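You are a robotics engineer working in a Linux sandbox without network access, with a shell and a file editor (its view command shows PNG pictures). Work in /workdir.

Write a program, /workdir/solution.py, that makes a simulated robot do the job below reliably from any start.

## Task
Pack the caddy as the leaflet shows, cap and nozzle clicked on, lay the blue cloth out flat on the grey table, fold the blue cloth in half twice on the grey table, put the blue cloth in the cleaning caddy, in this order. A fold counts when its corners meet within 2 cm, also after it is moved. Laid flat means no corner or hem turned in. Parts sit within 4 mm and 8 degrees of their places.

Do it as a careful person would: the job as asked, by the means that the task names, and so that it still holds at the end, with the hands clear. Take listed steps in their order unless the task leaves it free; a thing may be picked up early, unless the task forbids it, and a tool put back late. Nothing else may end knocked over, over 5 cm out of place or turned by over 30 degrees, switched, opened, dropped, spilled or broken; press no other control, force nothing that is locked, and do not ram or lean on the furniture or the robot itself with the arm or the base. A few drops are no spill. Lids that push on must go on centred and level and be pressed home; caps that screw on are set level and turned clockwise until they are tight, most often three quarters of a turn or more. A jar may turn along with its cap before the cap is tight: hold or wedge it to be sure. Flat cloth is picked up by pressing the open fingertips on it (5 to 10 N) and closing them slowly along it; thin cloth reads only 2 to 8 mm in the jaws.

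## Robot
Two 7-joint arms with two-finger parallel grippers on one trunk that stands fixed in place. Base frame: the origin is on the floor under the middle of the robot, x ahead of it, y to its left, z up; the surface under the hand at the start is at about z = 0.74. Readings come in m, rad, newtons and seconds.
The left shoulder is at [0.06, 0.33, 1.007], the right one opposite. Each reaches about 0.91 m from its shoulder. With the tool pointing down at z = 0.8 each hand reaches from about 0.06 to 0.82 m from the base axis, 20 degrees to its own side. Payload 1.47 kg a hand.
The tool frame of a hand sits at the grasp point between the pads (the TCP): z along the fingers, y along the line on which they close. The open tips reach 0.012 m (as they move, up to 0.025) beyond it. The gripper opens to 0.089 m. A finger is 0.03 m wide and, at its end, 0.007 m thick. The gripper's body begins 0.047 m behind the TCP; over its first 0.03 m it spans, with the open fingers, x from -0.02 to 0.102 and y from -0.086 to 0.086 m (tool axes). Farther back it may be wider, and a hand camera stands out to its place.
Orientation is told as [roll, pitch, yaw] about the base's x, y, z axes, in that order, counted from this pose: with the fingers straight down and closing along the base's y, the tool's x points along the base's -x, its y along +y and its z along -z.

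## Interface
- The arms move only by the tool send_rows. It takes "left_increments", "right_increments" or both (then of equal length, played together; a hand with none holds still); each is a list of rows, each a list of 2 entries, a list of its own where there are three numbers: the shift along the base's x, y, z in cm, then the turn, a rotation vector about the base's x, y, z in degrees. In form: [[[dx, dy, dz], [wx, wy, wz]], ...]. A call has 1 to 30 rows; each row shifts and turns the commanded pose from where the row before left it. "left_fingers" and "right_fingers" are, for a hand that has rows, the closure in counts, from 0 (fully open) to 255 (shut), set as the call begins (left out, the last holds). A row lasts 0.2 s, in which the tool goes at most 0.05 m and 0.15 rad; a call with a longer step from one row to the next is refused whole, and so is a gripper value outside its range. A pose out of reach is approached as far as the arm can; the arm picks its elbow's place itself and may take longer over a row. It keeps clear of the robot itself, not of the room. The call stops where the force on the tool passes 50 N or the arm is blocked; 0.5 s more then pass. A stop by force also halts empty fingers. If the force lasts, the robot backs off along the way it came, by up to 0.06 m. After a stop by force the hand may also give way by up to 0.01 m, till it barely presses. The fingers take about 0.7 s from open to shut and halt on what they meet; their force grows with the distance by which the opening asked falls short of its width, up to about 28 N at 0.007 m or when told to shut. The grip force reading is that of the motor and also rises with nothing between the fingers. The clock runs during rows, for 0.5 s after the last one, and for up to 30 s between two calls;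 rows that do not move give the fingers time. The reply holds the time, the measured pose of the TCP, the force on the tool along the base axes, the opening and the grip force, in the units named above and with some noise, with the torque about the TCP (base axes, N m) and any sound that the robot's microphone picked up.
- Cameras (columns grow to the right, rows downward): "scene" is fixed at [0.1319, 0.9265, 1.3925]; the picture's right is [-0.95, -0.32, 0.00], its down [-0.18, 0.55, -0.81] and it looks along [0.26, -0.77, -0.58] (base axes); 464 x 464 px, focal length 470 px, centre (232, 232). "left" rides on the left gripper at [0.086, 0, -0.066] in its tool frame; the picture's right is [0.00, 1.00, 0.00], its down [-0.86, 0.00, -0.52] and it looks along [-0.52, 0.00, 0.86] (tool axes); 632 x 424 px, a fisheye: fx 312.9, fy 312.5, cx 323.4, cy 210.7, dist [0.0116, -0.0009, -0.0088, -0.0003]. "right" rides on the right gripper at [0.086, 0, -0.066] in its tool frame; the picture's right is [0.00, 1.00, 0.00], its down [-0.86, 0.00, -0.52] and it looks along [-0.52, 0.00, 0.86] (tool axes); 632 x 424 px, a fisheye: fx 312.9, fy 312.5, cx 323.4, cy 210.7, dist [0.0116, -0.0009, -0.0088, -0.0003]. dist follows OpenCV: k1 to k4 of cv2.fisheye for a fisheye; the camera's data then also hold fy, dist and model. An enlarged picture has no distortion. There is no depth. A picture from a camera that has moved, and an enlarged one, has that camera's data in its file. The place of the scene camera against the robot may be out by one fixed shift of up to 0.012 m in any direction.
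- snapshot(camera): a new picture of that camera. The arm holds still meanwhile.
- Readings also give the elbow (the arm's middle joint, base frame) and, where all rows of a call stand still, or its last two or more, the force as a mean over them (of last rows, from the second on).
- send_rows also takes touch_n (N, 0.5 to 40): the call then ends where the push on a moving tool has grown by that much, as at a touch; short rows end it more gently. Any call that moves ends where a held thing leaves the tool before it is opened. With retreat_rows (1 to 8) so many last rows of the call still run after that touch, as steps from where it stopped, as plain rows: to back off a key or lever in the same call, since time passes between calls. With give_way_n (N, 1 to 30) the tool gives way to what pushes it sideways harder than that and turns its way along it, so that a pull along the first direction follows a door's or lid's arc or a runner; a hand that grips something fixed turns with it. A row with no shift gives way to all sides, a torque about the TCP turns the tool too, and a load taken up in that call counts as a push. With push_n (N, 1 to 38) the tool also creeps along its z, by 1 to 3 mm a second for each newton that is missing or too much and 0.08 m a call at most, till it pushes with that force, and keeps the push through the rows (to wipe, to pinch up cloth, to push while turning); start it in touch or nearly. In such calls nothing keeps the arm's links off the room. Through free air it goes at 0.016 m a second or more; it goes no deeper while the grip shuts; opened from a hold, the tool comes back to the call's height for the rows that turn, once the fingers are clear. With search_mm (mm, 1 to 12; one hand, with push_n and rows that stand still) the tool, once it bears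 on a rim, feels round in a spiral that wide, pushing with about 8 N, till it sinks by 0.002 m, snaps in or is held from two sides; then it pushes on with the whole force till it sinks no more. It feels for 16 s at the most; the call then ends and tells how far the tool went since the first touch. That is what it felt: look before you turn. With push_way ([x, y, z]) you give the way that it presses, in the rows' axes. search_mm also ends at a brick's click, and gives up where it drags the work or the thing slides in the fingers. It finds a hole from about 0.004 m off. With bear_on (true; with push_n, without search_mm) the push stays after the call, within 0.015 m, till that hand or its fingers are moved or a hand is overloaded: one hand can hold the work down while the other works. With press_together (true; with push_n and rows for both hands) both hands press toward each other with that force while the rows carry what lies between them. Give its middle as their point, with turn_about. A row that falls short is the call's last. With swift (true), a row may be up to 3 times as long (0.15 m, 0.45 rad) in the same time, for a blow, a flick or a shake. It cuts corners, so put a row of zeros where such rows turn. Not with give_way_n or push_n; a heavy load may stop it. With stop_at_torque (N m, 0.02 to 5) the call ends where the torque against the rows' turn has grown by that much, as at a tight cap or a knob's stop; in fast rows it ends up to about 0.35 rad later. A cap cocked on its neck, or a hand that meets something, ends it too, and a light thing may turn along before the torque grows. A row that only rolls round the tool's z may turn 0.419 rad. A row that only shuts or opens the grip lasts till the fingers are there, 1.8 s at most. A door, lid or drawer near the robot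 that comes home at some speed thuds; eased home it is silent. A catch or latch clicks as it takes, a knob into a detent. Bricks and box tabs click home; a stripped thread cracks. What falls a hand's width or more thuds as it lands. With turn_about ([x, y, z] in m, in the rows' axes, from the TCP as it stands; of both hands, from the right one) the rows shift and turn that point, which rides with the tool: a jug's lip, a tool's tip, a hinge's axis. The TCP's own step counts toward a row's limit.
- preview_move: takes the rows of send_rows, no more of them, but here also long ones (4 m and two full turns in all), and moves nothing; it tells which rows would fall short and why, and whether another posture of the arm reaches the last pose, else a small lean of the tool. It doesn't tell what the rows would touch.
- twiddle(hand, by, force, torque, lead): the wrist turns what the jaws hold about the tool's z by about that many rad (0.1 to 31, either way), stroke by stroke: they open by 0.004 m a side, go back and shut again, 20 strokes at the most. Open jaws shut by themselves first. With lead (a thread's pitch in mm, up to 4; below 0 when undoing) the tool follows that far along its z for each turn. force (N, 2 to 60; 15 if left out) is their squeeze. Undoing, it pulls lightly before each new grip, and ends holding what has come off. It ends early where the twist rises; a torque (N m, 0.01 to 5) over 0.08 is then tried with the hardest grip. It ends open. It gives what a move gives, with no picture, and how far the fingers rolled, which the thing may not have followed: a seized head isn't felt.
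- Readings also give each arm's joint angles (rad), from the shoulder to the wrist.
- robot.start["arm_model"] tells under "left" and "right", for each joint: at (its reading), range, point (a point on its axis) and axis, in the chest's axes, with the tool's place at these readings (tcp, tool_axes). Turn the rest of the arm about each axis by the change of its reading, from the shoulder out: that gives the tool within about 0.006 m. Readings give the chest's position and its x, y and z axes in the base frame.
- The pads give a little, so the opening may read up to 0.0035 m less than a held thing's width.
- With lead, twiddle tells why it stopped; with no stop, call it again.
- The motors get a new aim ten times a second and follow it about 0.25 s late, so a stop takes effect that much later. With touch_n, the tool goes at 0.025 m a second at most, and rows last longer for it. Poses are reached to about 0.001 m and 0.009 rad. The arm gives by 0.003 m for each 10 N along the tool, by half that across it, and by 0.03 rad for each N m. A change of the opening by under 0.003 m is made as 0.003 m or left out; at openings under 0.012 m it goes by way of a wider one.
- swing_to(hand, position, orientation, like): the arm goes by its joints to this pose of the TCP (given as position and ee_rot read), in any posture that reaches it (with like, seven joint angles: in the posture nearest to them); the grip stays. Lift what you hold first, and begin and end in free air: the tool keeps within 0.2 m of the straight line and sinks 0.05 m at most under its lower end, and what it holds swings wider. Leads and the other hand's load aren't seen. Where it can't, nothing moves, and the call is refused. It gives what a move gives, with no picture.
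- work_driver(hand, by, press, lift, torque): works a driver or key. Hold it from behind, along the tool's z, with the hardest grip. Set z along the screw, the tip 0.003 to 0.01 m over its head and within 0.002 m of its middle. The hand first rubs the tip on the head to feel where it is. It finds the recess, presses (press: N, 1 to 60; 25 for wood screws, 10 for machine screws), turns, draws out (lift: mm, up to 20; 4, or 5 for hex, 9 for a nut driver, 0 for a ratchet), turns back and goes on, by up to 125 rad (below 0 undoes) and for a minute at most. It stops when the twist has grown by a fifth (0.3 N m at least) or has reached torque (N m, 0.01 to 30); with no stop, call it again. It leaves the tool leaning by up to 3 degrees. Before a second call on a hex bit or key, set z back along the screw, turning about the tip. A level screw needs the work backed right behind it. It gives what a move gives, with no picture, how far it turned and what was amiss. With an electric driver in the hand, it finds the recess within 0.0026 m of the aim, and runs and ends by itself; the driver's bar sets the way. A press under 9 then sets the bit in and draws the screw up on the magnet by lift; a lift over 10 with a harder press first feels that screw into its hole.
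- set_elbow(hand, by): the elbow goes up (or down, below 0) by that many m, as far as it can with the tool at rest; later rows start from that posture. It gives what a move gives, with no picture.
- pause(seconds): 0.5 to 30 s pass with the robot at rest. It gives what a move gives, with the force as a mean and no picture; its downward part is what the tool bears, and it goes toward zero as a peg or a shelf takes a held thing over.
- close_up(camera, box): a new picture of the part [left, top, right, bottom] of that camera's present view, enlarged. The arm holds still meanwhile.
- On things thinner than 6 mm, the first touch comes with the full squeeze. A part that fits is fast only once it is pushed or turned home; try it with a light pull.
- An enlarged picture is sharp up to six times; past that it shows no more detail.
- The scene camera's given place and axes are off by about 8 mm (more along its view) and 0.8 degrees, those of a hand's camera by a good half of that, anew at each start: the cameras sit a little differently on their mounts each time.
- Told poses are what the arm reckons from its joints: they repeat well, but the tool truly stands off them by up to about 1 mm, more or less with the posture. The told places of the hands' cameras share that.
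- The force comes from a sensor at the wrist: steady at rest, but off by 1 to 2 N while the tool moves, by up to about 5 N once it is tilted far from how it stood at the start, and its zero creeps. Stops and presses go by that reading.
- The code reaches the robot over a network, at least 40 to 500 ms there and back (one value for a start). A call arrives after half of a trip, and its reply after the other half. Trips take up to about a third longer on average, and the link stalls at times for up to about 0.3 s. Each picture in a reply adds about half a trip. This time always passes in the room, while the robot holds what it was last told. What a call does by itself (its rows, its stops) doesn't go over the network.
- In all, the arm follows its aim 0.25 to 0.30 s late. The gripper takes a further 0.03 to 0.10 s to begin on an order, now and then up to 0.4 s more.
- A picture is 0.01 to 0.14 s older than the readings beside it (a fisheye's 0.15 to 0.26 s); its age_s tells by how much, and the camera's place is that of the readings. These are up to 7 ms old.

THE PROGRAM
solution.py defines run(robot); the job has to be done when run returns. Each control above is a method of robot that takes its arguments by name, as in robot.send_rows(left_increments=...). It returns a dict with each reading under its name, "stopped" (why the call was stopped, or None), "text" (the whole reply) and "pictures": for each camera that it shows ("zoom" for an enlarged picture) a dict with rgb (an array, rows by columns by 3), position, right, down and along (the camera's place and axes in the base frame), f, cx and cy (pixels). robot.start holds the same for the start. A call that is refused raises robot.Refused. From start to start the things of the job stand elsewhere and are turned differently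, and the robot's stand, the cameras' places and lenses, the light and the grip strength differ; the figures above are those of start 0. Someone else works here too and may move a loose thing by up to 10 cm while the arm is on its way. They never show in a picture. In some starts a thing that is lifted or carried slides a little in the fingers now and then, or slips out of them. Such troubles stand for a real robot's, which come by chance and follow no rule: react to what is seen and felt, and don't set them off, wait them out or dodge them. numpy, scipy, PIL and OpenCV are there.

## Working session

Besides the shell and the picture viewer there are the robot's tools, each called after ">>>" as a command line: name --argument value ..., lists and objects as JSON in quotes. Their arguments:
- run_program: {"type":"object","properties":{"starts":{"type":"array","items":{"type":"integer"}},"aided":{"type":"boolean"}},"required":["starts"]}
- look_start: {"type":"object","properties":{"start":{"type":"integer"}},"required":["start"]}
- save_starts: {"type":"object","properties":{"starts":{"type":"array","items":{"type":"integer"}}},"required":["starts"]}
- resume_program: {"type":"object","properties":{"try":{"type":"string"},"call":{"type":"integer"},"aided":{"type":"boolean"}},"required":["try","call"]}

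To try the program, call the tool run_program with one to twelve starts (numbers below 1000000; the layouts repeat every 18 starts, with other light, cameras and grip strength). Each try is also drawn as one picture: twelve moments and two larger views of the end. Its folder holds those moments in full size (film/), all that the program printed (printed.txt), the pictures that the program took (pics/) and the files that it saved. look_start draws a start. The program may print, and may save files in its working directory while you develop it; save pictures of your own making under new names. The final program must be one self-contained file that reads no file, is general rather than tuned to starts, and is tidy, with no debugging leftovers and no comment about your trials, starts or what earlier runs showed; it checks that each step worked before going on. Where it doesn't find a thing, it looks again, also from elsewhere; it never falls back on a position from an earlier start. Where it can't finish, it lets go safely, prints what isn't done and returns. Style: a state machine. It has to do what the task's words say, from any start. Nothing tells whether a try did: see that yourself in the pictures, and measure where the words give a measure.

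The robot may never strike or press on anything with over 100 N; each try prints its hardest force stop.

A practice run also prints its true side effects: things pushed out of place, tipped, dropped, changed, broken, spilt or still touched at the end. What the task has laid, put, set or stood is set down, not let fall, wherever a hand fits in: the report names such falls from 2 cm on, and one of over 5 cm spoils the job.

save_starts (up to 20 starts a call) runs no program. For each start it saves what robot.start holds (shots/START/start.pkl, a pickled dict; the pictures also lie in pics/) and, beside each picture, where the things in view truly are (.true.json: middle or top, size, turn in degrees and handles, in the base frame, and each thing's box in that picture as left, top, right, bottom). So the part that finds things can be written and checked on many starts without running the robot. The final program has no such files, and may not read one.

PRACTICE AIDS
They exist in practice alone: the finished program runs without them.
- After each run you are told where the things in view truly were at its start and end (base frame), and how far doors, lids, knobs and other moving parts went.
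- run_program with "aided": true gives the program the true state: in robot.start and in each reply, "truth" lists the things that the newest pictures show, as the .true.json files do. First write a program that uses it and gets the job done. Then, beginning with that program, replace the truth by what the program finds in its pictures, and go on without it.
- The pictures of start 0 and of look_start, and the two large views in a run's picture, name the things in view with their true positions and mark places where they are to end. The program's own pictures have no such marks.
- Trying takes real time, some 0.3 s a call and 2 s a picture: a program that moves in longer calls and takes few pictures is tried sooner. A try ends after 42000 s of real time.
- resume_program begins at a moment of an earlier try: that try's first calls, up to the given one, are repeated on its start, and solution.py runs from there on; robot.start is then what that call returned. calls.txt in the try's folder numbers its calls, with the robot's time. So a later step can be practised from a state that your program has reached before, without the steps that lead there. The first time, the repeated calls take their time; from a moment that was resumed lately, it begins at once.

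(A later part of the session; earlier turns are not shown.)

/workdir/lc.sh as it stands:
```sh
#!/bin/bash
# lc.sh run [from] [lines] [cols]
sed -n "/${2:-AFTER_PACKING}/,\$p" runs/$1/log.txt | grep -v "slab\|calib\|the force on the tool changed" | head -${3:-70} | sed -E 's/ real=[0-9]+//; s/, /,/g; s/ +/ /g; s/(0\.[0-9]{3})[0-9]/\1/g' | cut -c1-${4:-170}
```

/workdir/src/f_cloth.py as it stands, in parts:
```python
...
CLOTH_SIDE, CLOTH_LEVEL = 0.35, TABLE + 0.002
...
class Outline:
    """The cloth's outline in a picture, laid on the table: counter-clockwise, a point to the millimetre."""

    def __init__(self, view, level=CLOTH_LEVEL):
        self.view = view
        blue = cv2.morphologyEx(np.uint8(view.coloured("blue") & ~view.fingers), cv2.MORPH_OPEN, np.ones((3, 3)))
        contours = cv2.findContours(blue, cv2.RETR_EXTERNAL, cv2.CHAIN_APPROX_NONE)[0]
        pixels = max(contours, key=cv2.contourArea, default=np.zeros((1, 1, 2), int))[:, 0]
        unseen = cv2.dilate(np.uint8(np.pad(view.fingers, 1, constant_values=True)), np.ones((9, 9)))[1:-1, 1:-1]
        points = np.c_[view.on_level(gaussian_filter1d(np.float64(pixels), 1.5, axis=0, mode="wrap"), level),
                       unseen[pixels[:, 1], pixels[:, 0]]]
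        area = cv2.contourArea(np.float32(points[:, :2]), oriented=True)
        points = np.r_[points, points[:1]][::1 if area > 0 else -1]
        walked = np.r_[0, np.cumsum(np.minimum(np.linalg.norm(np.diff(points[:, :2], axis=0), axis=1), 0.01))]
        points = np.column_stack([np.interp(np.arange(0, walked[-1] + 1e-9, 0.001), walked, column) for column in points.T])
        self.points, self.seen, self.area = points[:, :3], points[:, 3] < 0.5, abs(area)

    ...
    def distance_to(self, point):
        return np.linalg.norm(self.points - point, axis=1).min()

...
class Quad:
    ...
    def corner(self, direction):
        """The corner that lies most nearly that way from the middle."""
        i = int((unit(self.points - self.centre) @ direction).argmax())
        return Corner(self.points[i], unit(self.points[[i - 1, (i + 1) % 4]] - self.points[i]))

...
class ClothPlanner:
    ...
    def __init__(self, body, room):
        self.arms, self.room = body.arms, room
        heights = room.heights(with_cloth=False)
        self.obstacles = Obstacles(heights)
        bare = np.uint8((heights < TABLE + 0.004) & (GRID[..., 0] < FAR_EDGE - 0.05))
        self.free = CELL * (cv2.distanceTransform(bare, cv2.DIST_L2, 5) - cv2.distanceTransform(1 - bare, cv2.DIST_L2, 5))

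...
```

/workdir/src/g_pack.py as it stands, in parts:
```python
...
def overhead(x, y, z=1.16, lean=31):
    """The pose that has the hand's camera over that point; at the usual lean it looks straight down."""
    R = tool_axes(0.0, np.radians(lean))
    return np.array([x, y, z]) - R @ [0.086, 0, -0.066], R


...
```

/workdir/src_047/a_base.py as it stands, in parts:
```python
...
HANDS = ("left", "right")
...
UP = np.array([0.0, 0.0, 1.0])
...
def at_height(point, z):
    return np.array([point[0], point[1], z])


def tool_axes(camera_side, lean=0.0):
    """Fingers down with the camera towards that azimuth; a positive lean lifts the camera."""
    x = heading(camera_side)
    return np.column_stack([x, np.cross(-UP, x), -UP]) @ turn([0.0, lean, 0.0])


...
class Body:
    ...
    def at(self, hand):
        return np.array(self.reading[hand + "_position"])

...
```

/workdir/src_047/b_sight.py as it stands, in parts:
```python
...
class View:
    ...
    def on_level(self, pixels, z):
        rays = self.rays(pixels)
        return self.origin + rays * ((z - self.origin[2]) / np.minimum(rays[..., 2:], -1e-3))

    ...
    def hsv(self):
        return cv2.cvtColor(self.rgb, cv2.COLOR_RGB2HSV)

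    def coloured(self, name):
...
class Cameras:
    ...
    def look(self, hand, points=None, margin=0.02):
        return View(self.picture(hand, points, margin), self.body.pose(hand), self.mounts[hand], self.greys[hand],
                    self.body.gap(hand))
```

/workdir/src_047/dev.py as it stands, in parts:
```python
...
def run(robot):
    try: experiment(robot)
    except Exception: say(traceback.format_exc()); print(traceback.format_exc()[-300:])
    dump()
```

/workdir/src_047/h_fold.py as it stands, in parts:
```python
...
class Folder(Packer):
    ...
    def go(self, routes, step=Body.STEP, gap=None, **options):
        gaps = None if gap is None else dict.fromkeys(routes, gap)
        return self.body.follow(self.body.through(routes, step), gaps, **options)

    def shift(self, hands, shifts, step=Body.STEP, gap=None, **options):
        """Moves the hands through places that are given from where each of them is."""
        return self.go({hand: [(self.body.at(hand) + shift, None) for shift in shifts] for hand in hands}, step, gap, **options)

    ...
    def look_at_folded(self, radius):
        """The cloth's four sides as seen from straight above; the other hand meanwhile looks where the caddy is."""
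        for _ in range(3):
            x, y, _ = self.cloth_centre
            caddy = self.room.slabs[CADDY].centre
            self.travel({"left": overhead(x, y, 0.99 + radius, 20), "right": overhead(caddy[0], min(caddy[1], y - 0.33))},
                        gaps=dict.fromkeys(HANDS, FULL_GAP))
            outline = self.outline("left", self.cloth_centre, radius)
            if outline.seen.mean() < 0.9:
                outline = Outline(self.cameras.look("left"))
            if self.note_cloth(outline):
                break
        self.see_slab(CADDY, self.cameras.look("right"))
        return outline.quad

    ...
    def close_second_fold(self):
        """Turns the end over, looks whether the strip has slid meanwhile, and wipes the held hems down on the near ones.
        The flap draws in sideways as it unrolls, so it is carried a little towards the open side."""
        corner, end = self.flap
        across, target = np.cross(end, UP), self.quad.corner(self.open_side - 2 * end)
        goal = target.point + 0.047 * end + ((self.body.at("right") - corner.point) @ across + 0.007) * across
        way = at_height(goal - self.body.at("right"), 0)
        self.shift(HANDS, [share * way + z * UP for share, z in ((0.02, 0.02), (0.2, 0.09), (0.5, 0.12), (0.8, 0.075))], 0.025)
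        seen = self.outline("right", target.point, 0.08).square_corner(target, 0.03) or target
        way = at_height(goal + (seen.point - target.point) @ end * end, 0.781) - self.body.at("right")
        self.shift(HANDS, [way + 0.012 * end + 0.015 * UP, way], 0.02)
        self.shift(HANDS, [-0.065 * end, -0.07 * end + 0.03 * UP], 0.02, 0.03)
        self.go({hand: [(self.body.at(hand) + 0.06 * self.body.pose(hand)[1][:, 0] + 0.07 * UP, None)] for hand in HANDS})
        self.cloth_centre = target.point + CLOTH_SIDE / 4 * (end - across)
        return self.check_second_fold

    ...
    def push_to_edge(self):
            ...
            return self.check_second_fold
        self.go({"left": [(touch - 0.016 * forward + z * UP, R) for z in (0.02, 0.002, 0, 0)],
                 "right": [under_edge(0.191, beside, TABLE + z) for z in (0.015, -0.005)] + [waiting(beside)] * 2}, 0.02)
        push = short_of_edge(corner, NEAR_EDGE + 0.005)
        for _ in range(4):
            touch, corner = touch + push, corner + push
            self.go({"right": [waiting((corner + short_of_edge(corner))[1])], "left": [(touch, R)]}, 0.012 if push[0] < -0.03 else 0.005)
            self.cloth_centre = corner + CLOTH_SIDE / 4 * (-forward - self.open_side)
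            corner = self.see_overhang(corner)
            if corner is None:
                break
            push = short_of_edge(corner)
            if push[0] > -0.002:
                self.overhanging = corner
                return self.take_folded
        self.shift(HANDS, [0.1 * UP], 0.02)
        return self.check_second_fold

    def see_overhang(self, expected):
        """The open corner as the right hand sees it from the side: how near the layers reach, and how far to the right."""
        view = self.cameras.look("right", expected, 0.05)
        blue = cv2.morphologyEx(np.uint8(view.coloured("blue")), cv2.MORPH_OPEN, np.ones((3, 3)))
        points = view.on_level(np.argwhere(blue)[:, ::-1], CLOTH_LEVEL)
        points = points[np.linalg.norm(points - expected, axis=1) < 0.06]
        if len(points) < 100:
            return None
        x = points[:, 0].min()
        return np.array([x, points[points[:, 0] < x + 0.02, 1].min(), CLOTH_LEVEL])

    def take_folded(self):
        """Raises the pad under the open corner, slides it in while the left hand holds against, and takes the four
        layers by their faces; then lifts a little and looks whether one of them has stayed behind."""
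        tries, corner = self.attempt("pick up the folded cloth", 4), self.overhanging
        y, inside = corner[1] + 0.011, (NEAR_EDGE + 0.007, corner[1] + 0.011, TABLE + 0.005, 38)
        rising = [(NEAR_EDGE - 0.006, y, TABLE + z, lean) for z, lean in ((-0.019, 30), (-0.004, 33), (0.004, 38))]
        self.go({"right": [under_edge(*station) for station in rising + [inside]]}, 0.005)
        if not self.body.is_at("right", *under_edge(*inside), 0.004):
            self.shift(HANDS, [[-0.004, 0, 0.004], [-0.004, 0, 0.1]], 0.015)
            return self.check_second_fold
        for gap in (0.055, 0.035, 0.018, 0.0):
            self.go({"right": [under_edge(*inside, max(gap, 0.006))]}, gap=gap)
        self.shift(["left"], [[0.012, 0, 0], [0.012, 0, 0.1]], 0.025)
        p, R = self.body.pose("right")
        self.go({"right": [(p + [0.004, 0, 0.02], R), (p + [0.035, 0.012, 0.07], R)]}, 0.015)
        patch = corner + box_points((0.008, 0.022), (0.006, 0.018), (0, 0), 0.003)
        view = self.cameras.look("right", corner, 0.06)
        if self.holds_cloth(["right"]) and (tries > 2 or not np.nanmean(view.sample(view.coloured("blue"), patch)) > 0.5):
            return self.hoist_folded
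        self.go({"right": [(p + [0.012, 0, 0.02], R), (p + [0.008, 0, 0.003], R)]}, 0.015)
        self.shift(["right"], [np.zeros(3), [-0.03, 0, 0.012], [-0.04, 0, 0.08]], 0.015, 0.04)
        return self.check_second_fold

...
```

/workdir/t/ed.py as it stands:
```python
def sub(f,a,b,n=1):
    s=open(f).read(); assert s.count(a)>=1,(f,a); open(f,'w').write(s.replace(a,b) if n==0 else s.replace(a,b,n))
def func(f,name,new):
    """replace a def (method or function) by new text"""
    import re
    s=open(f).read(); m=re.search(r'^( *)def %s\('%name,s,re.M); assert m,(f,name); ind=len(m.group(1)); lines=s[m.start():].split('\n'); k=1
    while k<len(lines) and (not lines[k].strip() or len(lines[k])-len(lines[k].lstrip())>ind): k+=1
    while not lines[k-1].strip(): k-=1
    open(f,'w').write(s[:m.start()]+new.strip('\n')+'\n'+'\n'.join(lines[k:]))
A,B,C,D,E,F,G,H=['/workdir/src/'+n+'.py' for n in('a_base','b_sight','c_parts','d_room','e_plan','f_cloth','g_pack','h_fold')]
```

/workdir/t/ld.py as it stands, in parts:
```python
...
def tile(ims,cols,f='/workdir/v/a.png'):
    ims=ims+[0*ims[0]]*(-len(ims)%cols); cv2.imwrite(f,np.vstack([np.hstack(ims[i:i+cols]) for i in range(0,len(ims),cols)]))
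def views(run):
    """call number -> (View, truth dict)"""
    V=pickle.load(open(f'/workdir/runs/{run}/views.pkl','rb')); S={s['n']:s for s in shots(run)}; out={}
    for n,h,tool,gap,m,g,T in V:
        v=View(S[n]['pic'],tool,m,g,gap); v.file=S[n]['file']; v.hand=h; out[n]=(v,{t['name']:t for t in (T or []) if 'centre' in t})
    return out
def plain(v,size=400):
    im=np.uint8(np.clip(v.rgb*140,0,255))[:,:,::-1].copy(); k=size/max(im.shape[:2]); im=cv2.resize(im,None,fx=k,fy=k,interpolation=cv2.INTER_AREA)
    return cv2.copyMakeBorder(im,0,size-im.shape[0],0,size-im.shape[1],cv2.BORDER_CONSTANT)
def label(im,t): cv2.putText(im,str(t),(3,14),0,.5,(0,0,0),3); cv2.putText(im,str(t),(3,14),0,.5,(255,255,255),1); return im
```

```bash
cd /workdir && ./lc.sh 047_start68 ' SECOND_FOLD' 50 230; cat t/tr.py
```

```text
#168 t=373 SECOND_FOLD gaps 88.7 88.4 apart 368 open 0.51 top 11 MISS 3 7 [ 3 -1 -1] [ 7 -2 -2]
 holds [('l',8.1,0.766),('r',13.3,0.766)]
#175 t=388 CLOSE_SECOND_FOLD gaps 8.1 13.3 apart 126 open 0.47 top 23 MISS 3 22 [ 3 0 -1] [ -2 -1 -22]
 square C0[-3 2] s-0.01 blunt 2 92 MISS 3 33 [ 3 0 -1] [ 5 0 -33] #177
#180 t=396 CHECK_SECOND_FOLD gaps 29.6 30.4 apart 248 open 0.27 top 22 SPREAD xy 26 3d 31 [[-8,1,2],[-5,-1,6],[18,-1,20],[-4,0,0]] at [256 -13 741]
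 quad len [177 178 179 182] dents [0 1 1 1] tips [2 1 2 2] ['--','--','C1[-2 -2]','--'] #183
#183 t=402 PUSH_TO_EDGE gaps 88.7 88.7 apart 389 open 0.27 top 22 SPREAD xy 26 3d 31 [[-8,1,2],[-5,-1,6],[18,-1,20],[-4,0,0]] at [256 -13 741]
 overhang [194 -65] expected [205 -10] tip [0 3 1] C [[207,-8,743],[210,-9,748],[229,-11,759],[211,-9,741]] #189
 overhang [194 -85] expected [181 -64] tip [ -1 -53 1] C [[196,-7,743],[198,-8,748],[218,-9,759],[200,-8,741]] #191
 overhang None expected [181 -83] tip [ 1 -72 0] C [[182,-5,743],[185,-7,748],[204,-8,759],[187,-6,741]] #193
#194 t=423 CHECK_SECOND_FOLD gaps 88.7 80.0 apart 205 open 0.27 top 22 SPREAD xy 22 3d 27 [[-7,1,2],[-4,0,7],[15,-1,18],[-3,1,0]] at [189 -7 741]
 #195 send_rows STOP stopped in row 7 (left hand): the arm was blocked (arm near the other arm); the commanded pose is now the meas
 #195 send_rows TEXT left hand out of reach,approached as far as the arm can: row 6 (row 6: the arm would meet the other arm; short by 0.012 m and 0.017 rad)
 NOT ARRIVED left [ 32. 13.9 -40.5] q [ 1.159 -0.449 0.007 2.4 -0.281 1.077 1.258] want [nan nan nan nan nan nan nan]
 NOT ARRIVED right [-164.4 249.6 -180. ] q [ 1.538 -0.569 -0.398 2.847 -0.901 0.901 -2.388] want [-0.026 -0.859 0.000 2.6712 0.019 0.788 -0.036]
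 quad len [177 180 178 182] dents [0 1 2 1] tips [2 1 3 3] ['--','--','C0[-1 -4]','--'] #200
#200 t=434 PUSH_TO_EDGE gaps 88.7 88.7 apart 422 open 0.27 top 22 SPREAD xy 22 3d 27 [[-7,1,2],[-4,0,7],[15,-1,18],[-3,1,0]] at [189 -7 741]
 overhang [184 -8] expected [181 -10] tip [1 2 0] C [[183,10,743],[188,-5,761],[207,-7,765],[186,-5,739]] #206
 overhang [184 -9] expected [181 -8] tip [0 2 1] C [[183,9,744],[187,-5,762],[206,-7,765],[186,-5,739]] #208
 overhang [182 -67] expected [181 -8] tip [-1 3 0] C [[182,10,743],[184,-4,762],[204,-6,765],[185,-5,739]] #210
#210 t=450 TAKE_FOLDED gaps 88.7 80.0 apart 163 open 0.26 top 25 SPREAD xy 27 3d 34 [[-7,11,4],[-5,-3,23],[15,-5,26],[-4,-4,0]] at [189 -1 739]
 holds [('r',0.0,0.837)]
#220 t=468 CHECK_SECOND_FOLD gaps 88.7 40.0 apart 253 open 0.26 top 22 SPREAD xy 20 3d 25 [[-6,2,3],[-5,-1,10],[14,-2,19],[-3,-1,0]] at [185 -6 740]
 quad len [175 180 178 182] dents [0 2 1 1] tips [1 0 3 3] ['--','--','C1[-4 -3]','--'] #224
#224 t=478 PUSH_TO_EDGE gaps 88.7 88.7 apart 422 open 0.26 top 22 SPREAD xy 20 3d 25 [[-6,2,3],[-5,-1,10],[14,-2,19],[-3,-1,0]] at [185 -6 740]
 overhang [179 -62] expected [176 -9] tip [0 1 0] C [[180,-2,751],[182,-5,757],[200,-6,762],[188,7,735]] #230
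#230 t=493 TAKE_FOLDED gaps 88.7 80.0 apart 163 open 0.26 top 22 SPREAD xy 20 3d 32 [[-8,0,16],[-6,-3,22],[13,-4,27],[1,8,0]] at [188 -2 735]
 holds [('r',0.0,0.837)]
#240 t=511 CHECK_SECOND_FOLD gaps 88.7 40.0 apart 251 open 0.26 top 22 SPREAD xy 20 3d 27 [[-6,2,6],[-5,-1,12],[14,-2,21],[-3,1,0]] at [185 -5 738]
 quad len [176 180 178 182] dents [0 2 1 1] tips [2 0 4 3] ['--','--','C1[-4 -3]','--'] #244
#244 t=521 PUSH_TO_EDGE gaps 88.7 88.7 apart 423 open 0.26 top 22 SPREAD xy 20 3d 27 [[-6,2,6],[-5,-1,12],[14,-2,21],[-3,1,0]] at [185 -5 738]
 overhang [180 -7] expected [176 -9] tip [0 2 1] C [[180,-2,752],[182,-5,756],[200,-6,761],[187,6,735]] #250
#250 t=536 TAKE_FOLDED gaps 88.7 80.9 apart 163 open 0.26 top 22 SPREAD xy 20 3d 31 [[-7,0,17],[-5,-3,21],[13,-4,26],[0,8,0]] at [187 -2 735]
 holds [('r',4.3,0.838)]
#258 t=547 HOIST_FOLDED gaps 88.7 4.3 apart 164 open 0.21 top 102 SPREAD xy 10 3d 12 [[-3,3,9],[-3,-1,10],[4,-5,3],[2,2,0]] at [228 9 833]
#260 t=554 STOW_FOLDED gaps 88.7 4.3 apart 332 open 0.09 top 415 SPREAD xy 7 3d 12 [[-1,3,10],[1,-1,9],[2,-4,0],[-2,2,0]] at [ 312 9 1145]
 stow way -15 own [-1. -1.] cam 74 ease 0.30
 holds [('r',4.3,1.1495)]
 confirm True 0.86 [ 0.454 -0.304 0.769 ] [0.454,-0.306,0.755]
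#265 t=569 CHECK_STOWED gaps 88.7 35.1 apart 721 open 0.27 top 23 SPREAD xy 19 3d 21 [[5,-6,4],[0,-2,6],[-6,10,14],[3,-1,0]] at [ 621 -335 746]
#267 t=573 FINISH gaps 88.7 88.7 apart 619 open 0.27 top 23 SPREAD xy 19 3d 21 [[5,-6,4],[0,-2,6],[-6,10,14],[3,-1,0]] at [ 621 -335 746]
import pickle,sys,numpy as np
np.set_printoptions(precision=3,suppress=True,linewidth=220)
C=pickle.load(open(f'runs/{sys.argv[1]}/calls.pkl','rb')); a,b=int(sys.argv[2]),int(sys.argv[3]); h=sys.argv[4] if len(sys.argv)>4 else 'right'
for n,name,k,r,_ in C:
    if a<=n<=b and h+'_position' in r:
        t=[t for t in r.get('truth',[]) if t['name']=='blue cloth']
        print(n,name,len(k.get(h+'_increments',[])),'t%.0f'%r['time_s'],np.array(r[h+'_position']),np.degrees(r[h+'_ee_rot']).round(),'gap %.1f'%(1000*r[h+'_finger_gap']),np.round(1000*np.array(t[0]['own_corners'])).astype(int).tolist() if t else '',(r.get('stopped') or '')[:70])
```

```bash
cd /workdir && python - <<'E'
exec(open('t/ld.py').read())
ims=[]
for run,ns in(('047_start54',(172,174)),('047_start68',(189,210))):
    V=views(run)
    for n in ns:
        v,T=V[n]; ims.append(label(plain(v,390),run[9:]+':%d'%n)); b=v.coloured('blue'); m=cv2.morphologyEx(np.uint8(b),cv2.MORPH_OPEN,np.ones((3,3)))>0
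        nl,lab,st,_=cv2.connectedComponentsWithStats(np.uint8(m)); print(n,[(int(st[i,4]),v.hsv[lab==i].mean(0).round(2).tolist()) for i in np.argsort(-st[1:,4])[:4]+1],np.percentile(v.hsv[lab==st[1:,4].argmax()+1],[1,10,50],axis=0).round(2).tolist())
        v.rgb=v.rgb*.5; v.rgb[m]=(1.5,0,0); ims.append(plain(v,390))
tile(ims,4)
E
```

```text
172 [(48023, [219.49000549316406, 0.4300000071525574, 0.8999999761581421]), (166, [225.57000732421875, 0.3100000023841858, 0.5199999809265137]), (89, [223.8800048828125, 0.3100000023841858, 0.44999998807907104]), (25, [226.4499969482422, 0.3100000023841858, 0.49000000953674316])] [[215.73, 0.3, 0.23], [216.97, 0.33, 0.54], [219.18, 0.4, 0.84]]
174 [(8410, [220.9199981689453, 0.4300000071525574, 1.1699999570846558]), (92, [224.25999450683594, 0.3100000023841858, 0.550000011920929]), (64, [224.35000610351562, 0.3100000023841858, 0.49000000953674316]), (60, [225.1300048828125, 0.3100000023841858, 0.5400000214576721])] [[217.31, 0.3, 0.26], [218.87, 0.33, 0.51], [221.17, 0.37, 1.22]]
189 [(59479, [220.02000427246094, 0.4300000071525574, 1.100000023841858]), (179, [222.8699951171875, 0.3100000023841858, 0.6899999976158142]), (97, [222.2100067138672, 0.3100000023841858, 0.6700000166893005]), (26, [222.85000610351562, 0.30000001192092896, 0.6600000262260437])] [[216.2, 0.31, 0.34], [217.63, 0.34, 0.61], [220.28, 0.41, 1.02]]
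210 [(27927, [218.7899932861328, 0.44999998807907104, 0.8299999833106995]), (313, [222.22999572753906, 0.3100000023841858, 0.6700000166893005]), (40, [222.17999267578125, 0.3100000023841858, 0.6499999761581421]), (16, [223.1300048828125, 0.3100000023841858, 0.7200000286102295])] [[212.67, 0.31, 0.2], [214.9, 0.34, 0.4], [219.47, 0.41, 0.7]]
```

View /workdir/v/a.png

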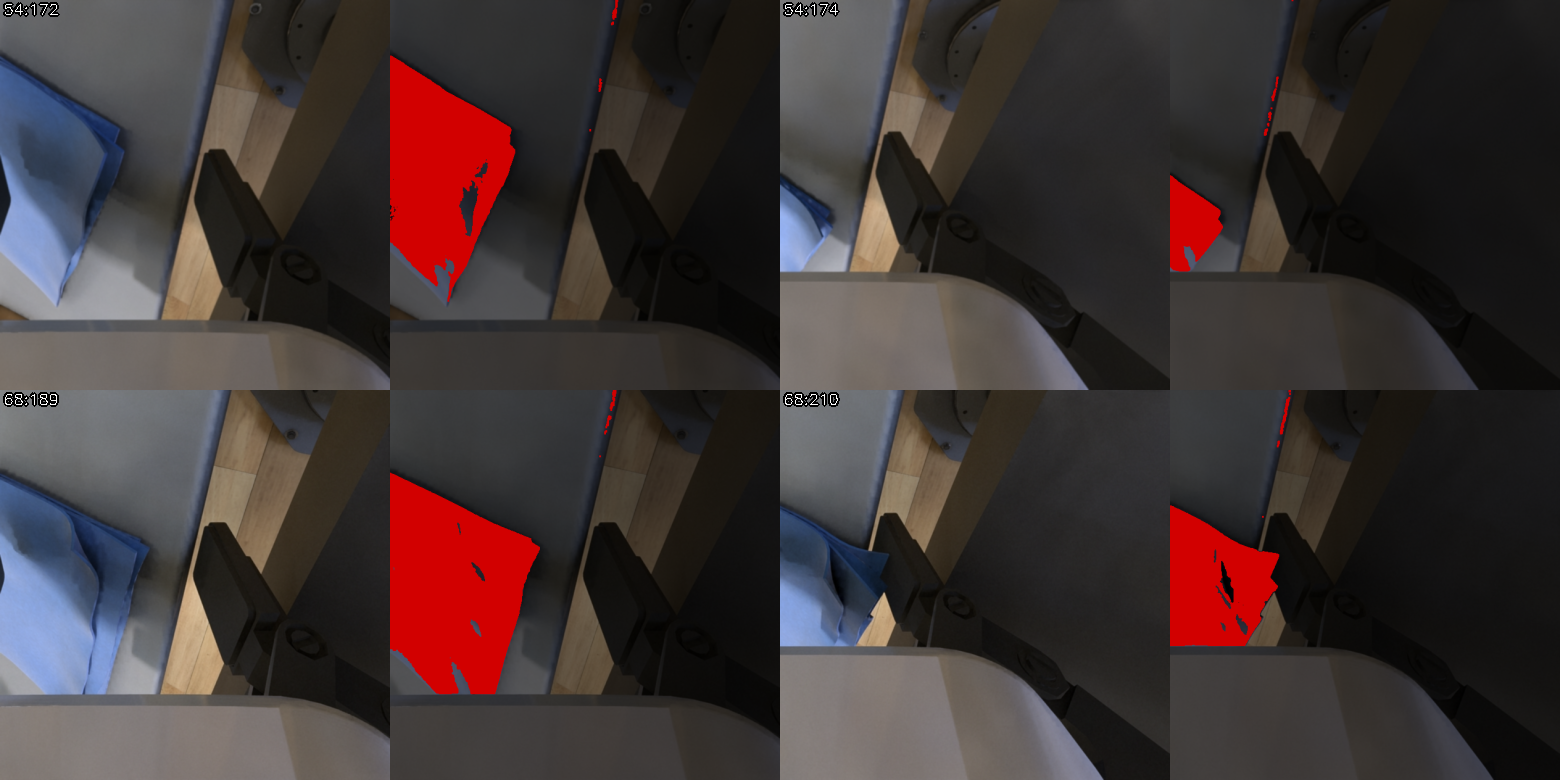

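```bash
cd /workdir && cat > /tmp/e.py <<'E'
exec(open('t/ed.py').read())
func(H,'see_overhang','''
    def see_overhang(self, expected):
        """The open corner as the right hand sees it from the side: how near the layers reach, and how far to the right."""
        points = Outline(self.cameras.look("right", expected, 0.05), speck=9).points
        points = points[np.linalg.norm(points - expected, axis=1) < 0.05]
        if len(points) < 30:
            return None
        x = points[:, 0].min()
        return np.array([x, points[points[:, 0] < x + 0.02, 1].min(), CLOTH_LEVEL])

    def leave_edge(self):
        """Takes the hands up from the table's edge and apart, to look at the folded cloth anew."""
        left, right = (self.body.at(hand) for hand in HANDS)
        self.go({"left": [(left + [0.004, 0, 0.004], None), (at_height(left, 0.87), None), (at_height(left + [0, 0.1, 0], 0.95), None)],
                 "right": [(right + [-0.004, 0, 0.004], None), (at_height(right - [0.004, 0, 0], 0.87), None),
                           (at_height(right + [0.1, -0.08, 0], 0.95), tool_axes(-np.pi / 2))]}, 0.025)
        return self.check_second_fold
''')
sub(F,'''    def __init__(self, view, level=CLOTH_LEVEL):''','''    def __init__(self, view, level=CLOTH_LEVEL, speck=3):''')
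sub(F,'''~view.fingers), cv2.MORPH_OPEN, np.ones((3, 3)))
        contours''','''~view.fingers), cv2.MORPH_OPEN, np.ones((speck, speck)))
        contours''')
sub(H,'''        self.shift(HANDS, [0.1 * UP], 0.02)
        return self.check_second_fold
''','''        return self.leave_edge
''')
sub(H,'''            self.shift(HANDS, [[-0.004, 0, 0.004], [-0.004, 0, 0.1]], 0.015)
            return self.check_second_fold
''','''            return self.leave_edge
''')
sub(H,'''[-0.04, 0, 0.08]], 0.015, 0.04)
        return self.check_second_fold''','''[-0.04, 0, 0.08]], 0.015, 0.04)
        return self.leave_edge''')
sub(H,'''{"left": overhead(x, y, 0.99 + radius, 20), "right"''','''{"left": overhead(max(x, 0.32), y, 0.99 + radius, 20), "right"''')
sub(H,"+ 0.047 * end + ((self.body.at(\"right\") - corner.point) @ across + 0.007) * across","+ 0.045 * end + ((self.body.at(\"right\") - corner.point) @ across + 0.004) * across")
E
python /tmp/e.py; cat > t/ov.py <<'E'
exec(open('t/ld.py').read())
import re
for f in sorted(glob.glob('runs/04[57]*/log.txt')):
    run=f.split('/')[1]; L=open(f).read(); ms=list(re.finditer(r'overhang (None|\[.*?\]) expected \[(.*?)\].*#(\d+)',L))
    if not ms: continue
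    V=views(run); line=run[4:]
    for m in ms:
        v,T=V[int(m.group(3))]; e=np.r_[np.array(m.group(2).split(),float)/1000,CLOTH_LEVEL]; P=Outline(v,speck=9).points; P=P[np.linalg.norm(P-e,axis=1)<.05]
        if len(P)<30: line+=' None'; continue
        x=P[:,0].min(); new=np.array([x,P[P[:,0]<x+.02,1].min()])*1000
        line+=' '+str((new-np.array(m.group(1)[1:-1].split(),float)).round().astype(int).tolist() if m.group(1)!='None' else new.round()).replace(' ','')
    print(line,end=' | ')
E
python t/ov.py; echo; for f in runs/04[3-7]*/log.txt; do awk -v f=$f '/ SECOND_FOLD/{s=1} s&&/CLOSE_SECOND_FOLD/{g=$6" "$7; m=$0; sub(/.*MISS/,"",m)} s&&g&&/CHECK_SECOND_FOLD/{x=$0; sub(/.*SPREAD/,"",x); sub(/ at .*/,"",x); print substr(f,6,11),g,"|",m,"|",x; s=0; g=""}' $f; done | sed -E 's/ +/ /g; s/, /,/g' | cut -c1-150
```

```text
start36 [0,0] [3,-1] [3,0] [3,-1] [0,0] [0,0] | start38 [0,1] [4,-1] | start39 [0,0] [4,-1] | start40 [1,0] [5,-1] | start42 [1,0] [2,0] [1,0] | start47 [0,0] [2,0] | start48 [0,0] [3,0] | start50 [14,55] None None [5,56] [5,56] [5,57] [7,-1] | start51 [1,0] [2,0] | start52 [0,0] [5,-1] | start53 [1,0] [1,-1] | start54 [25,42] None None | start55 [0,0] [2,0] | start58 [0,0] [2,-1] [2,0] | start59 [0,0] [3,-2] | start61 [0,0] [3,-1] [3,-1] | start63 [0,0] [2,0] | start64 [1,0] [5,-1] | start67 [15,33] [0,0] [1,-1] [2,-1] | start68 [13,52] None None [1,0] [1,0] [1,60] [3,55] [2,0] | start69 [0,0] [4,-1] | 
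043_start3/ 11.2 11.6 | 36 17 [19 31 1] [-12 12 -2] | #31 t=162 real=168 CHECK_SECOND_FOLD gaps 30.0 29.6 apart 247 open 0.27 top 24 C [[244,-111,3],[
044_start3/ 6.8 5.2 | 14 18 [ 4 13 5] [ -8 -11 -12] | xy 20 3d 20 [[-3,-1,13],[12,-2,6],[-8,-4,0],[-2,6,9]]
045_start36 8.1 6.0 | 8 6 [7 4 0] [ 3 4 -4] | xy 12 3d 13 [[-7,-5,1],[2,4,6],[4,2,7],[2,0,0]]
045_start38 7.6 6.5 | 8 7 [8 3 0] [-1 -6 -5] | xy 10 3d 15 [[-6,-5,2],[-1,5,13],[3,1,14],[4,-1,0]]
045_start39 7.6 7.1 | 3 7 [3 2 0] [-1 -6 -5] | xy 7 3d 13 [[-4,-2,3],[0,3,13],[3,-3,13],[1,1,0]]
045_start40 7.1 4.8 | 11 35 [7 9 2] [ -4 -13 33] | xy 23 3d 31 [[-5,-6,0],[0,3,2],[-7,-6,5],[13,8,23]]
045_start42 7.7 7.7 | 6 6 [6 3 0] [-1 -6 -3] | xy 8 3d 14 [[-3,-3,1],[-2,4,13],[0,0,13],[4,1,0]]
045_start47 8.6 2.0 | 9 16 [9 3 0] [ 3 -4 -16] | xy 14 3d 14 [[-5,-8,1],[1,6,3],[0,5,5],[4,-2,0]]
045_start48 7.2 6.5 | 5 6 [ 4 -4 -1] [-2 -3 -5] | xy 10 3d 16 [[0,-3,2],[-3,3,9],[-3,3,12],[6,-3,0]]
045_start50 8.0 4.8 | 9 33 [ 5 -3 -8] [ -3 -6 -33] | xy 14 3d 22 [[-4,-4,2],[1,7,10],[3,4,20],[1,-7,0]]
045_start51 8.4 7.2 | 7 7 [7 3 0] [-2 -5 -5] | xy 13 3d 18 [[-2,-7,1],[-2,6,9],[-1,6,14],[4,-3,0]]
045_start52 6.4 6.0 | 1 6 [ 1 0 -1] [-1 -4 -5] | xy 7 3d 15 [[-3,-3,3],[1,4,13],[4,0,15],[-2,-2,0]]
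045_start53 7.1 6.4 | 5 10 [ 4 2 -3] [-2 -8 -6] | xy 10 3d 16 [[-1,-4,1],[-1,6,13],[0,0,13],[3,-3,0]]
047_start54 7.2 6.8 | 9 30 [9 3 0] [ -2 -6 -30] | xy 13 3d 19 [[-1,-3,1],[-5,4,5],[-3,-3,16],[8,2,0]]
047_start55 7.6 6.5 | 7 9 [ 7 0 -1] [-2 -6 -7] | xy 12 3d 15 [[-5,5,2],[0,-2,9],[2,-6,11],[3,4,0]]
047_start58 7.6 8.4 | 8 14 [ 8 0 -1] [ -2 -2 -14] | xy 16 3d 22 [[-6,5,2],[-3,-3,7],[6,-6,18],[3,6,0]]
047_start59 7.6 7.6 | 7 6 [ 7 2 -1] [ 0 -3 -6] | xy 13 3d 17 [[-3,4,1],[-3,-4,12],[2,-7,11],[4,6,0]]
047_start61 7.2 8.7 | 3 14 [ 3 1 -1] [ -3 -5 -13] | xy 11 3d 15 [[-4,3,2],[-1,0,10],[4,-6,12],[1,4,0]]
047_start63 7.0 5.2 | 3 31 [ 3 0 -1] [ -2 -8 -30] | xy 8 3d 16 [[0,-3,2],[-1,5,6],[-1,1,15],[3,-3,0]]
047_start64 7.0 9.6 | 5 17 [5 0 0] [ -3 -6 -16] | xy 12 3d 14 [[-3,4,2],[-3,-3,6],[2,-7,8],[4,5,0]]
047_start67 6.5 7.7 | 2 6 [-1 2 -1] [-1 -3 -6] | xy 14 3d 19 [[-4,3,3],[2,-2,14],[5,-6,13],[-4,5,0]]
047_start68 8.1 13.3 | 3 22 [ 3 0 -1] [ -2 -1 -22] | xy 26 3d 31 [[-8,1,2],[-5,-1,6],[18,-1,20],[-4,0,0]]
047_start69 8.0 6.7 | 7 6 [5 5 0] [ 0 -1 -6] | xy 10 3d 18 [[-5,1,1],[-1,-3,10],[5,-3,15],[0,6,0]]
```

```bash
cd /workdir && cat > /tmp/e.py <<'E'
exec(open('t/ed.py').read())
sub(H,'''        """The open corner as the right hand sees it from the side: how near the layers reach, and how far to the right."""
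        points = Outline(self.cameras.look("right", expected, 0.05), speck=9).points
        points = points[np.linalg.norm(points - expected, axis=1) < 0.05]
''','''        """The open corner as the right hand sees it from the side: how near the layers reach, and how far to the right.
        Only what is close to the cloth's bulk counts, since the table's narrow rim may look blue too."""
        view = self.cameras.look("right", expected, 0.05)
        points, bulk = Outline(view).points, Outline(view, speck=11)
        points = points[np.linalg.norm(points - expected, axis=1) < 0.05]
        points = points[np.array([bulk.distance_to(point) < 0.008 for point in points], bool)]
''')
E
python /tmp/e.py; sed -i 's/P=Outline(v,speck=9).points; P=P\[np.linalg.norm(P-e,axis=1)<.05\]/P=Outline(v).points; B=Outline(v,speck=11); P=P[np.linalg.norm(P-e,axis=1)<.05]; P=P[np.array([B.distance_to(p)<.008 for p in P],bool)]/' t/ov.py; python t/ov.py; echo
```

```text
start36 [0,0] [3,-1] [3,0] [2,-1] [0,0] [0,0] | start38 [0,1] [4,-1] | start39 [0,0] [3,-1] | start40 [0,0] [4,-1] | start42 [0,0] [2,0] [1,0] | start47 [0,0] [2,0] | start48 [0,0] [3,0] | start50 [13,55] None None [4,56] [4,57] [5,57] [6,-1] | start51 [0,0] [2,0] | start52 [0,0] [4,-1] | start53 [1,0] [0,-1] | start54 [25,41] None None | start55 [0,0] [2,0] | start58 [0,0] [2,-1] [2,0] | start59 [0,0] [3,-2] | start61 [0,0] [3,-1] [3,-1] | start63 [0,0] [1,0] | start64 [1,0] [5,-1] | start67 [14,33] [0,0] [1,-1] [2,0] | start68 [13,52] None None [1,0] [1,0] [1,60] [3,55] [2,-1] | start69 [0,0] [4,-1] | 
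```

```bash
cd /workdir && cat > /tmp/e.py <<'E'
exec(open('t/ed.py').read())
sub(H,'''        points, bulk = Outline(view).points, Outline(view, speck=11)
        points = points[np.linalg.norm(points - expected, axis=1) < 0.05]
        points = points[np.array([bulk.distance_to(point) < 0.008 for point in points], bool)]
        if len(points) < 30:
''','''        blue, bulk = (cv2.morphologyEx(np.uint8(view.coloured("blue")), cv2.MORPH_OPEN, np.ones((n, n))) for n in (3, 13))
        points = view.on_level(np.argwhere(blue & cv2.dilate(bulk, np.ones((41, 41))))[:, ::-1], CLOTH_LEVEL)
        points = points[np.linalg.norm(points - expected, axis=1) < 0.05]
        if len(points) < 100:
''')
sub(F,", level=CLOTH_LEVEL, speck=3):",", level=CLOTH_LEVEL):")
sub(F,"np.ones((speck, speck))","np.ones((3, 3))")
E
python /tmp/e.py; python - <<'E'
s=open('t/ov.py').read()
a=s.index('P=Outline(v).points'); b=s.index('\n',a)
s=s[:a]+"blue,bulk=(cv2.morphologyEx(np.uint8(v.coloured('blue')),cv2.MORPH_OPEN,np.ones((n,n))) for n in(3,13)); P=v.on_level(np.argwhere(blue&cv2.dilate(bulk,np.ones((41,41))))[:,::-1],CLOTH_LEVEL); P=P[np.linalg.norm(P-e,axis=1)<.05]"+s[b:]
open('t/ov.py','w').write(s)
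E
python t/ov.py; echo; ./lc.sh 047_start57 AFTER_PACKING 60 230 | grep -v "holds\|HANG\|DRAW_OUT\|TAKE_HEM\|FIND_CORN" | head -24
```

```text
start36 [0,0] [0,0] [0,0] [0,0] [0,0] [0,0] | start38 [0,0] [0,0] | start39 [0,0] [0,0] | start40 [0,0] [0,0] | start42 [0,0] [0,0] [0,0] | start47 [0,0] [0,0] | start48 [0,0] [0,0] | start50 [13,55] None None [0,54] [0,56] [0,58] [0,0] | start51 [0,0] [0,0] | start52 [0,0] [0,0] | start53 [0,0] [0,0] | start54 [24,41] None None | start55 [0,0] [0,0] | start58 [0,0] [0,0] [0,0] | start59 [0,0] [0,0] | start61 [0,0] [0,0] [0,0] | start63 [0,0] [0,0] | start64 [0,0] [0,0] | start67 [14,33] [0,0] [0,0] [0,0] | start68 [13,52] None None [0,0] [0,0] [0,58] [0,56] [0,0] | start69 [0,0] [0,0] | 
#114 t=264 AFTER_PACKING gaps 88.8 88.8 apart 1054 open 0.25 top 67 C [[404,68,1],[307,9,1],[276,-134,1],[471,-32,1]]
 choose take_hem [('r','C2[ 2 -1] s0.80',''),('l','-- s0.36','P')] out -12 [460 -20] #119 top 0.40/1 -- C2; 0.39/1 -- C2; 0.39/1 -- C2;
 pinch right C2[ 1 -1] s0.82 #121
 pinch left -- s-0.54 #127
#134 t=308 CHECK_FLAT gaps 49.6 50.4 apart 247 open 0.83 top 36 C [[379,171,1],[257,-138,1],[598,-226,1],[646,54,1]]
 quad len [338 285 356 305] dents [ 8 44 4 5] tips [ 8 62 9 5] ['C3[ 6 17]','--','C1[-5 -5]','C2[-1 -3]'] #137
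 choose take_hem [('r','C2[0 1] s0.81',''),('l','-- s0.87','P')] out -12 [460 -20] #142 top 0.50/1 -- C2; 0.50/1 -- C2; 0.49/1 C0 --;
 pinch right C2[-1 2] s0.62 #144
 pinch left -- s0.86 #145
#152 t=341 CHECK_FLAT gaps 49.9 49.9 apart 181 open 0.78 top 33 C [[287,126,1],[254,-143,1],[597,-226,1],[573,-13,1]]
 quad len [351 289 351 270] dents [14 8 5 6] tips [10 16 8 7] ['--','C0[11 11]','C1[ 6 -7]','C2[ 4 -5]'] #155
 choose take_hem [('l','C0[ 2 -1] s0.92',''),('r','-- s0.54','P')] out -12 [460 -20] #160 top 0.49/1 C0 --; 0.49/1 C0 --; 0.48/1 C0 --;
 pinch left C0[1 0] s0.78 #162
 pinch right -- s0.37 #163
#170 t=378 CHECK_FLAT gaps 50.4 49.9 apart 261 open 0.72 top 39 C [[666,116,1],[322,69,1],[356,-181,2],[553,-165,1]]
 quad len [374 268 228 356] dents [10 4 18 18] tips [27 13 37 6] ['C0[22 12]','C1[-5 9]','C2[14 -4]','--'] #173
 choose take_hem [('l','C1[2 0] s0.56',''),('r','-- s0.69','P')] out -12 [460 -20] #178 top 0.45/1 C1 --; 0.44/1 C1 --; 0.44/1 C1 --;
 pinch left C1[0 0] s0.45 #180
 pinch right -- s0.80 #181
#188 t=414 CHECK_FLAT gaps 50.4 50.4 apart 274 open 1.00 top 12 C [[595,-224,1],[667,116,1],[323,199,1],[261,-141,12]]
 quad len [353 351 352 354] dents [6 3 3 1] tips [7 2 7 1] ['C1[1 7]','C2[ 0 -3]','C3[-9 -6]','C0[1 1]'] #191
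#191 t=420 FIRST_FOLD gaps 88.3 88.3 apart 433 open 1.00 top 12 C [[595,-224,1],[667,116,1],[323,199,1],[261,-141,12]]
 strip [0.469 0.029 0.74 ] turn 75
 pinch left C2[1 0] s0.69 #193
```

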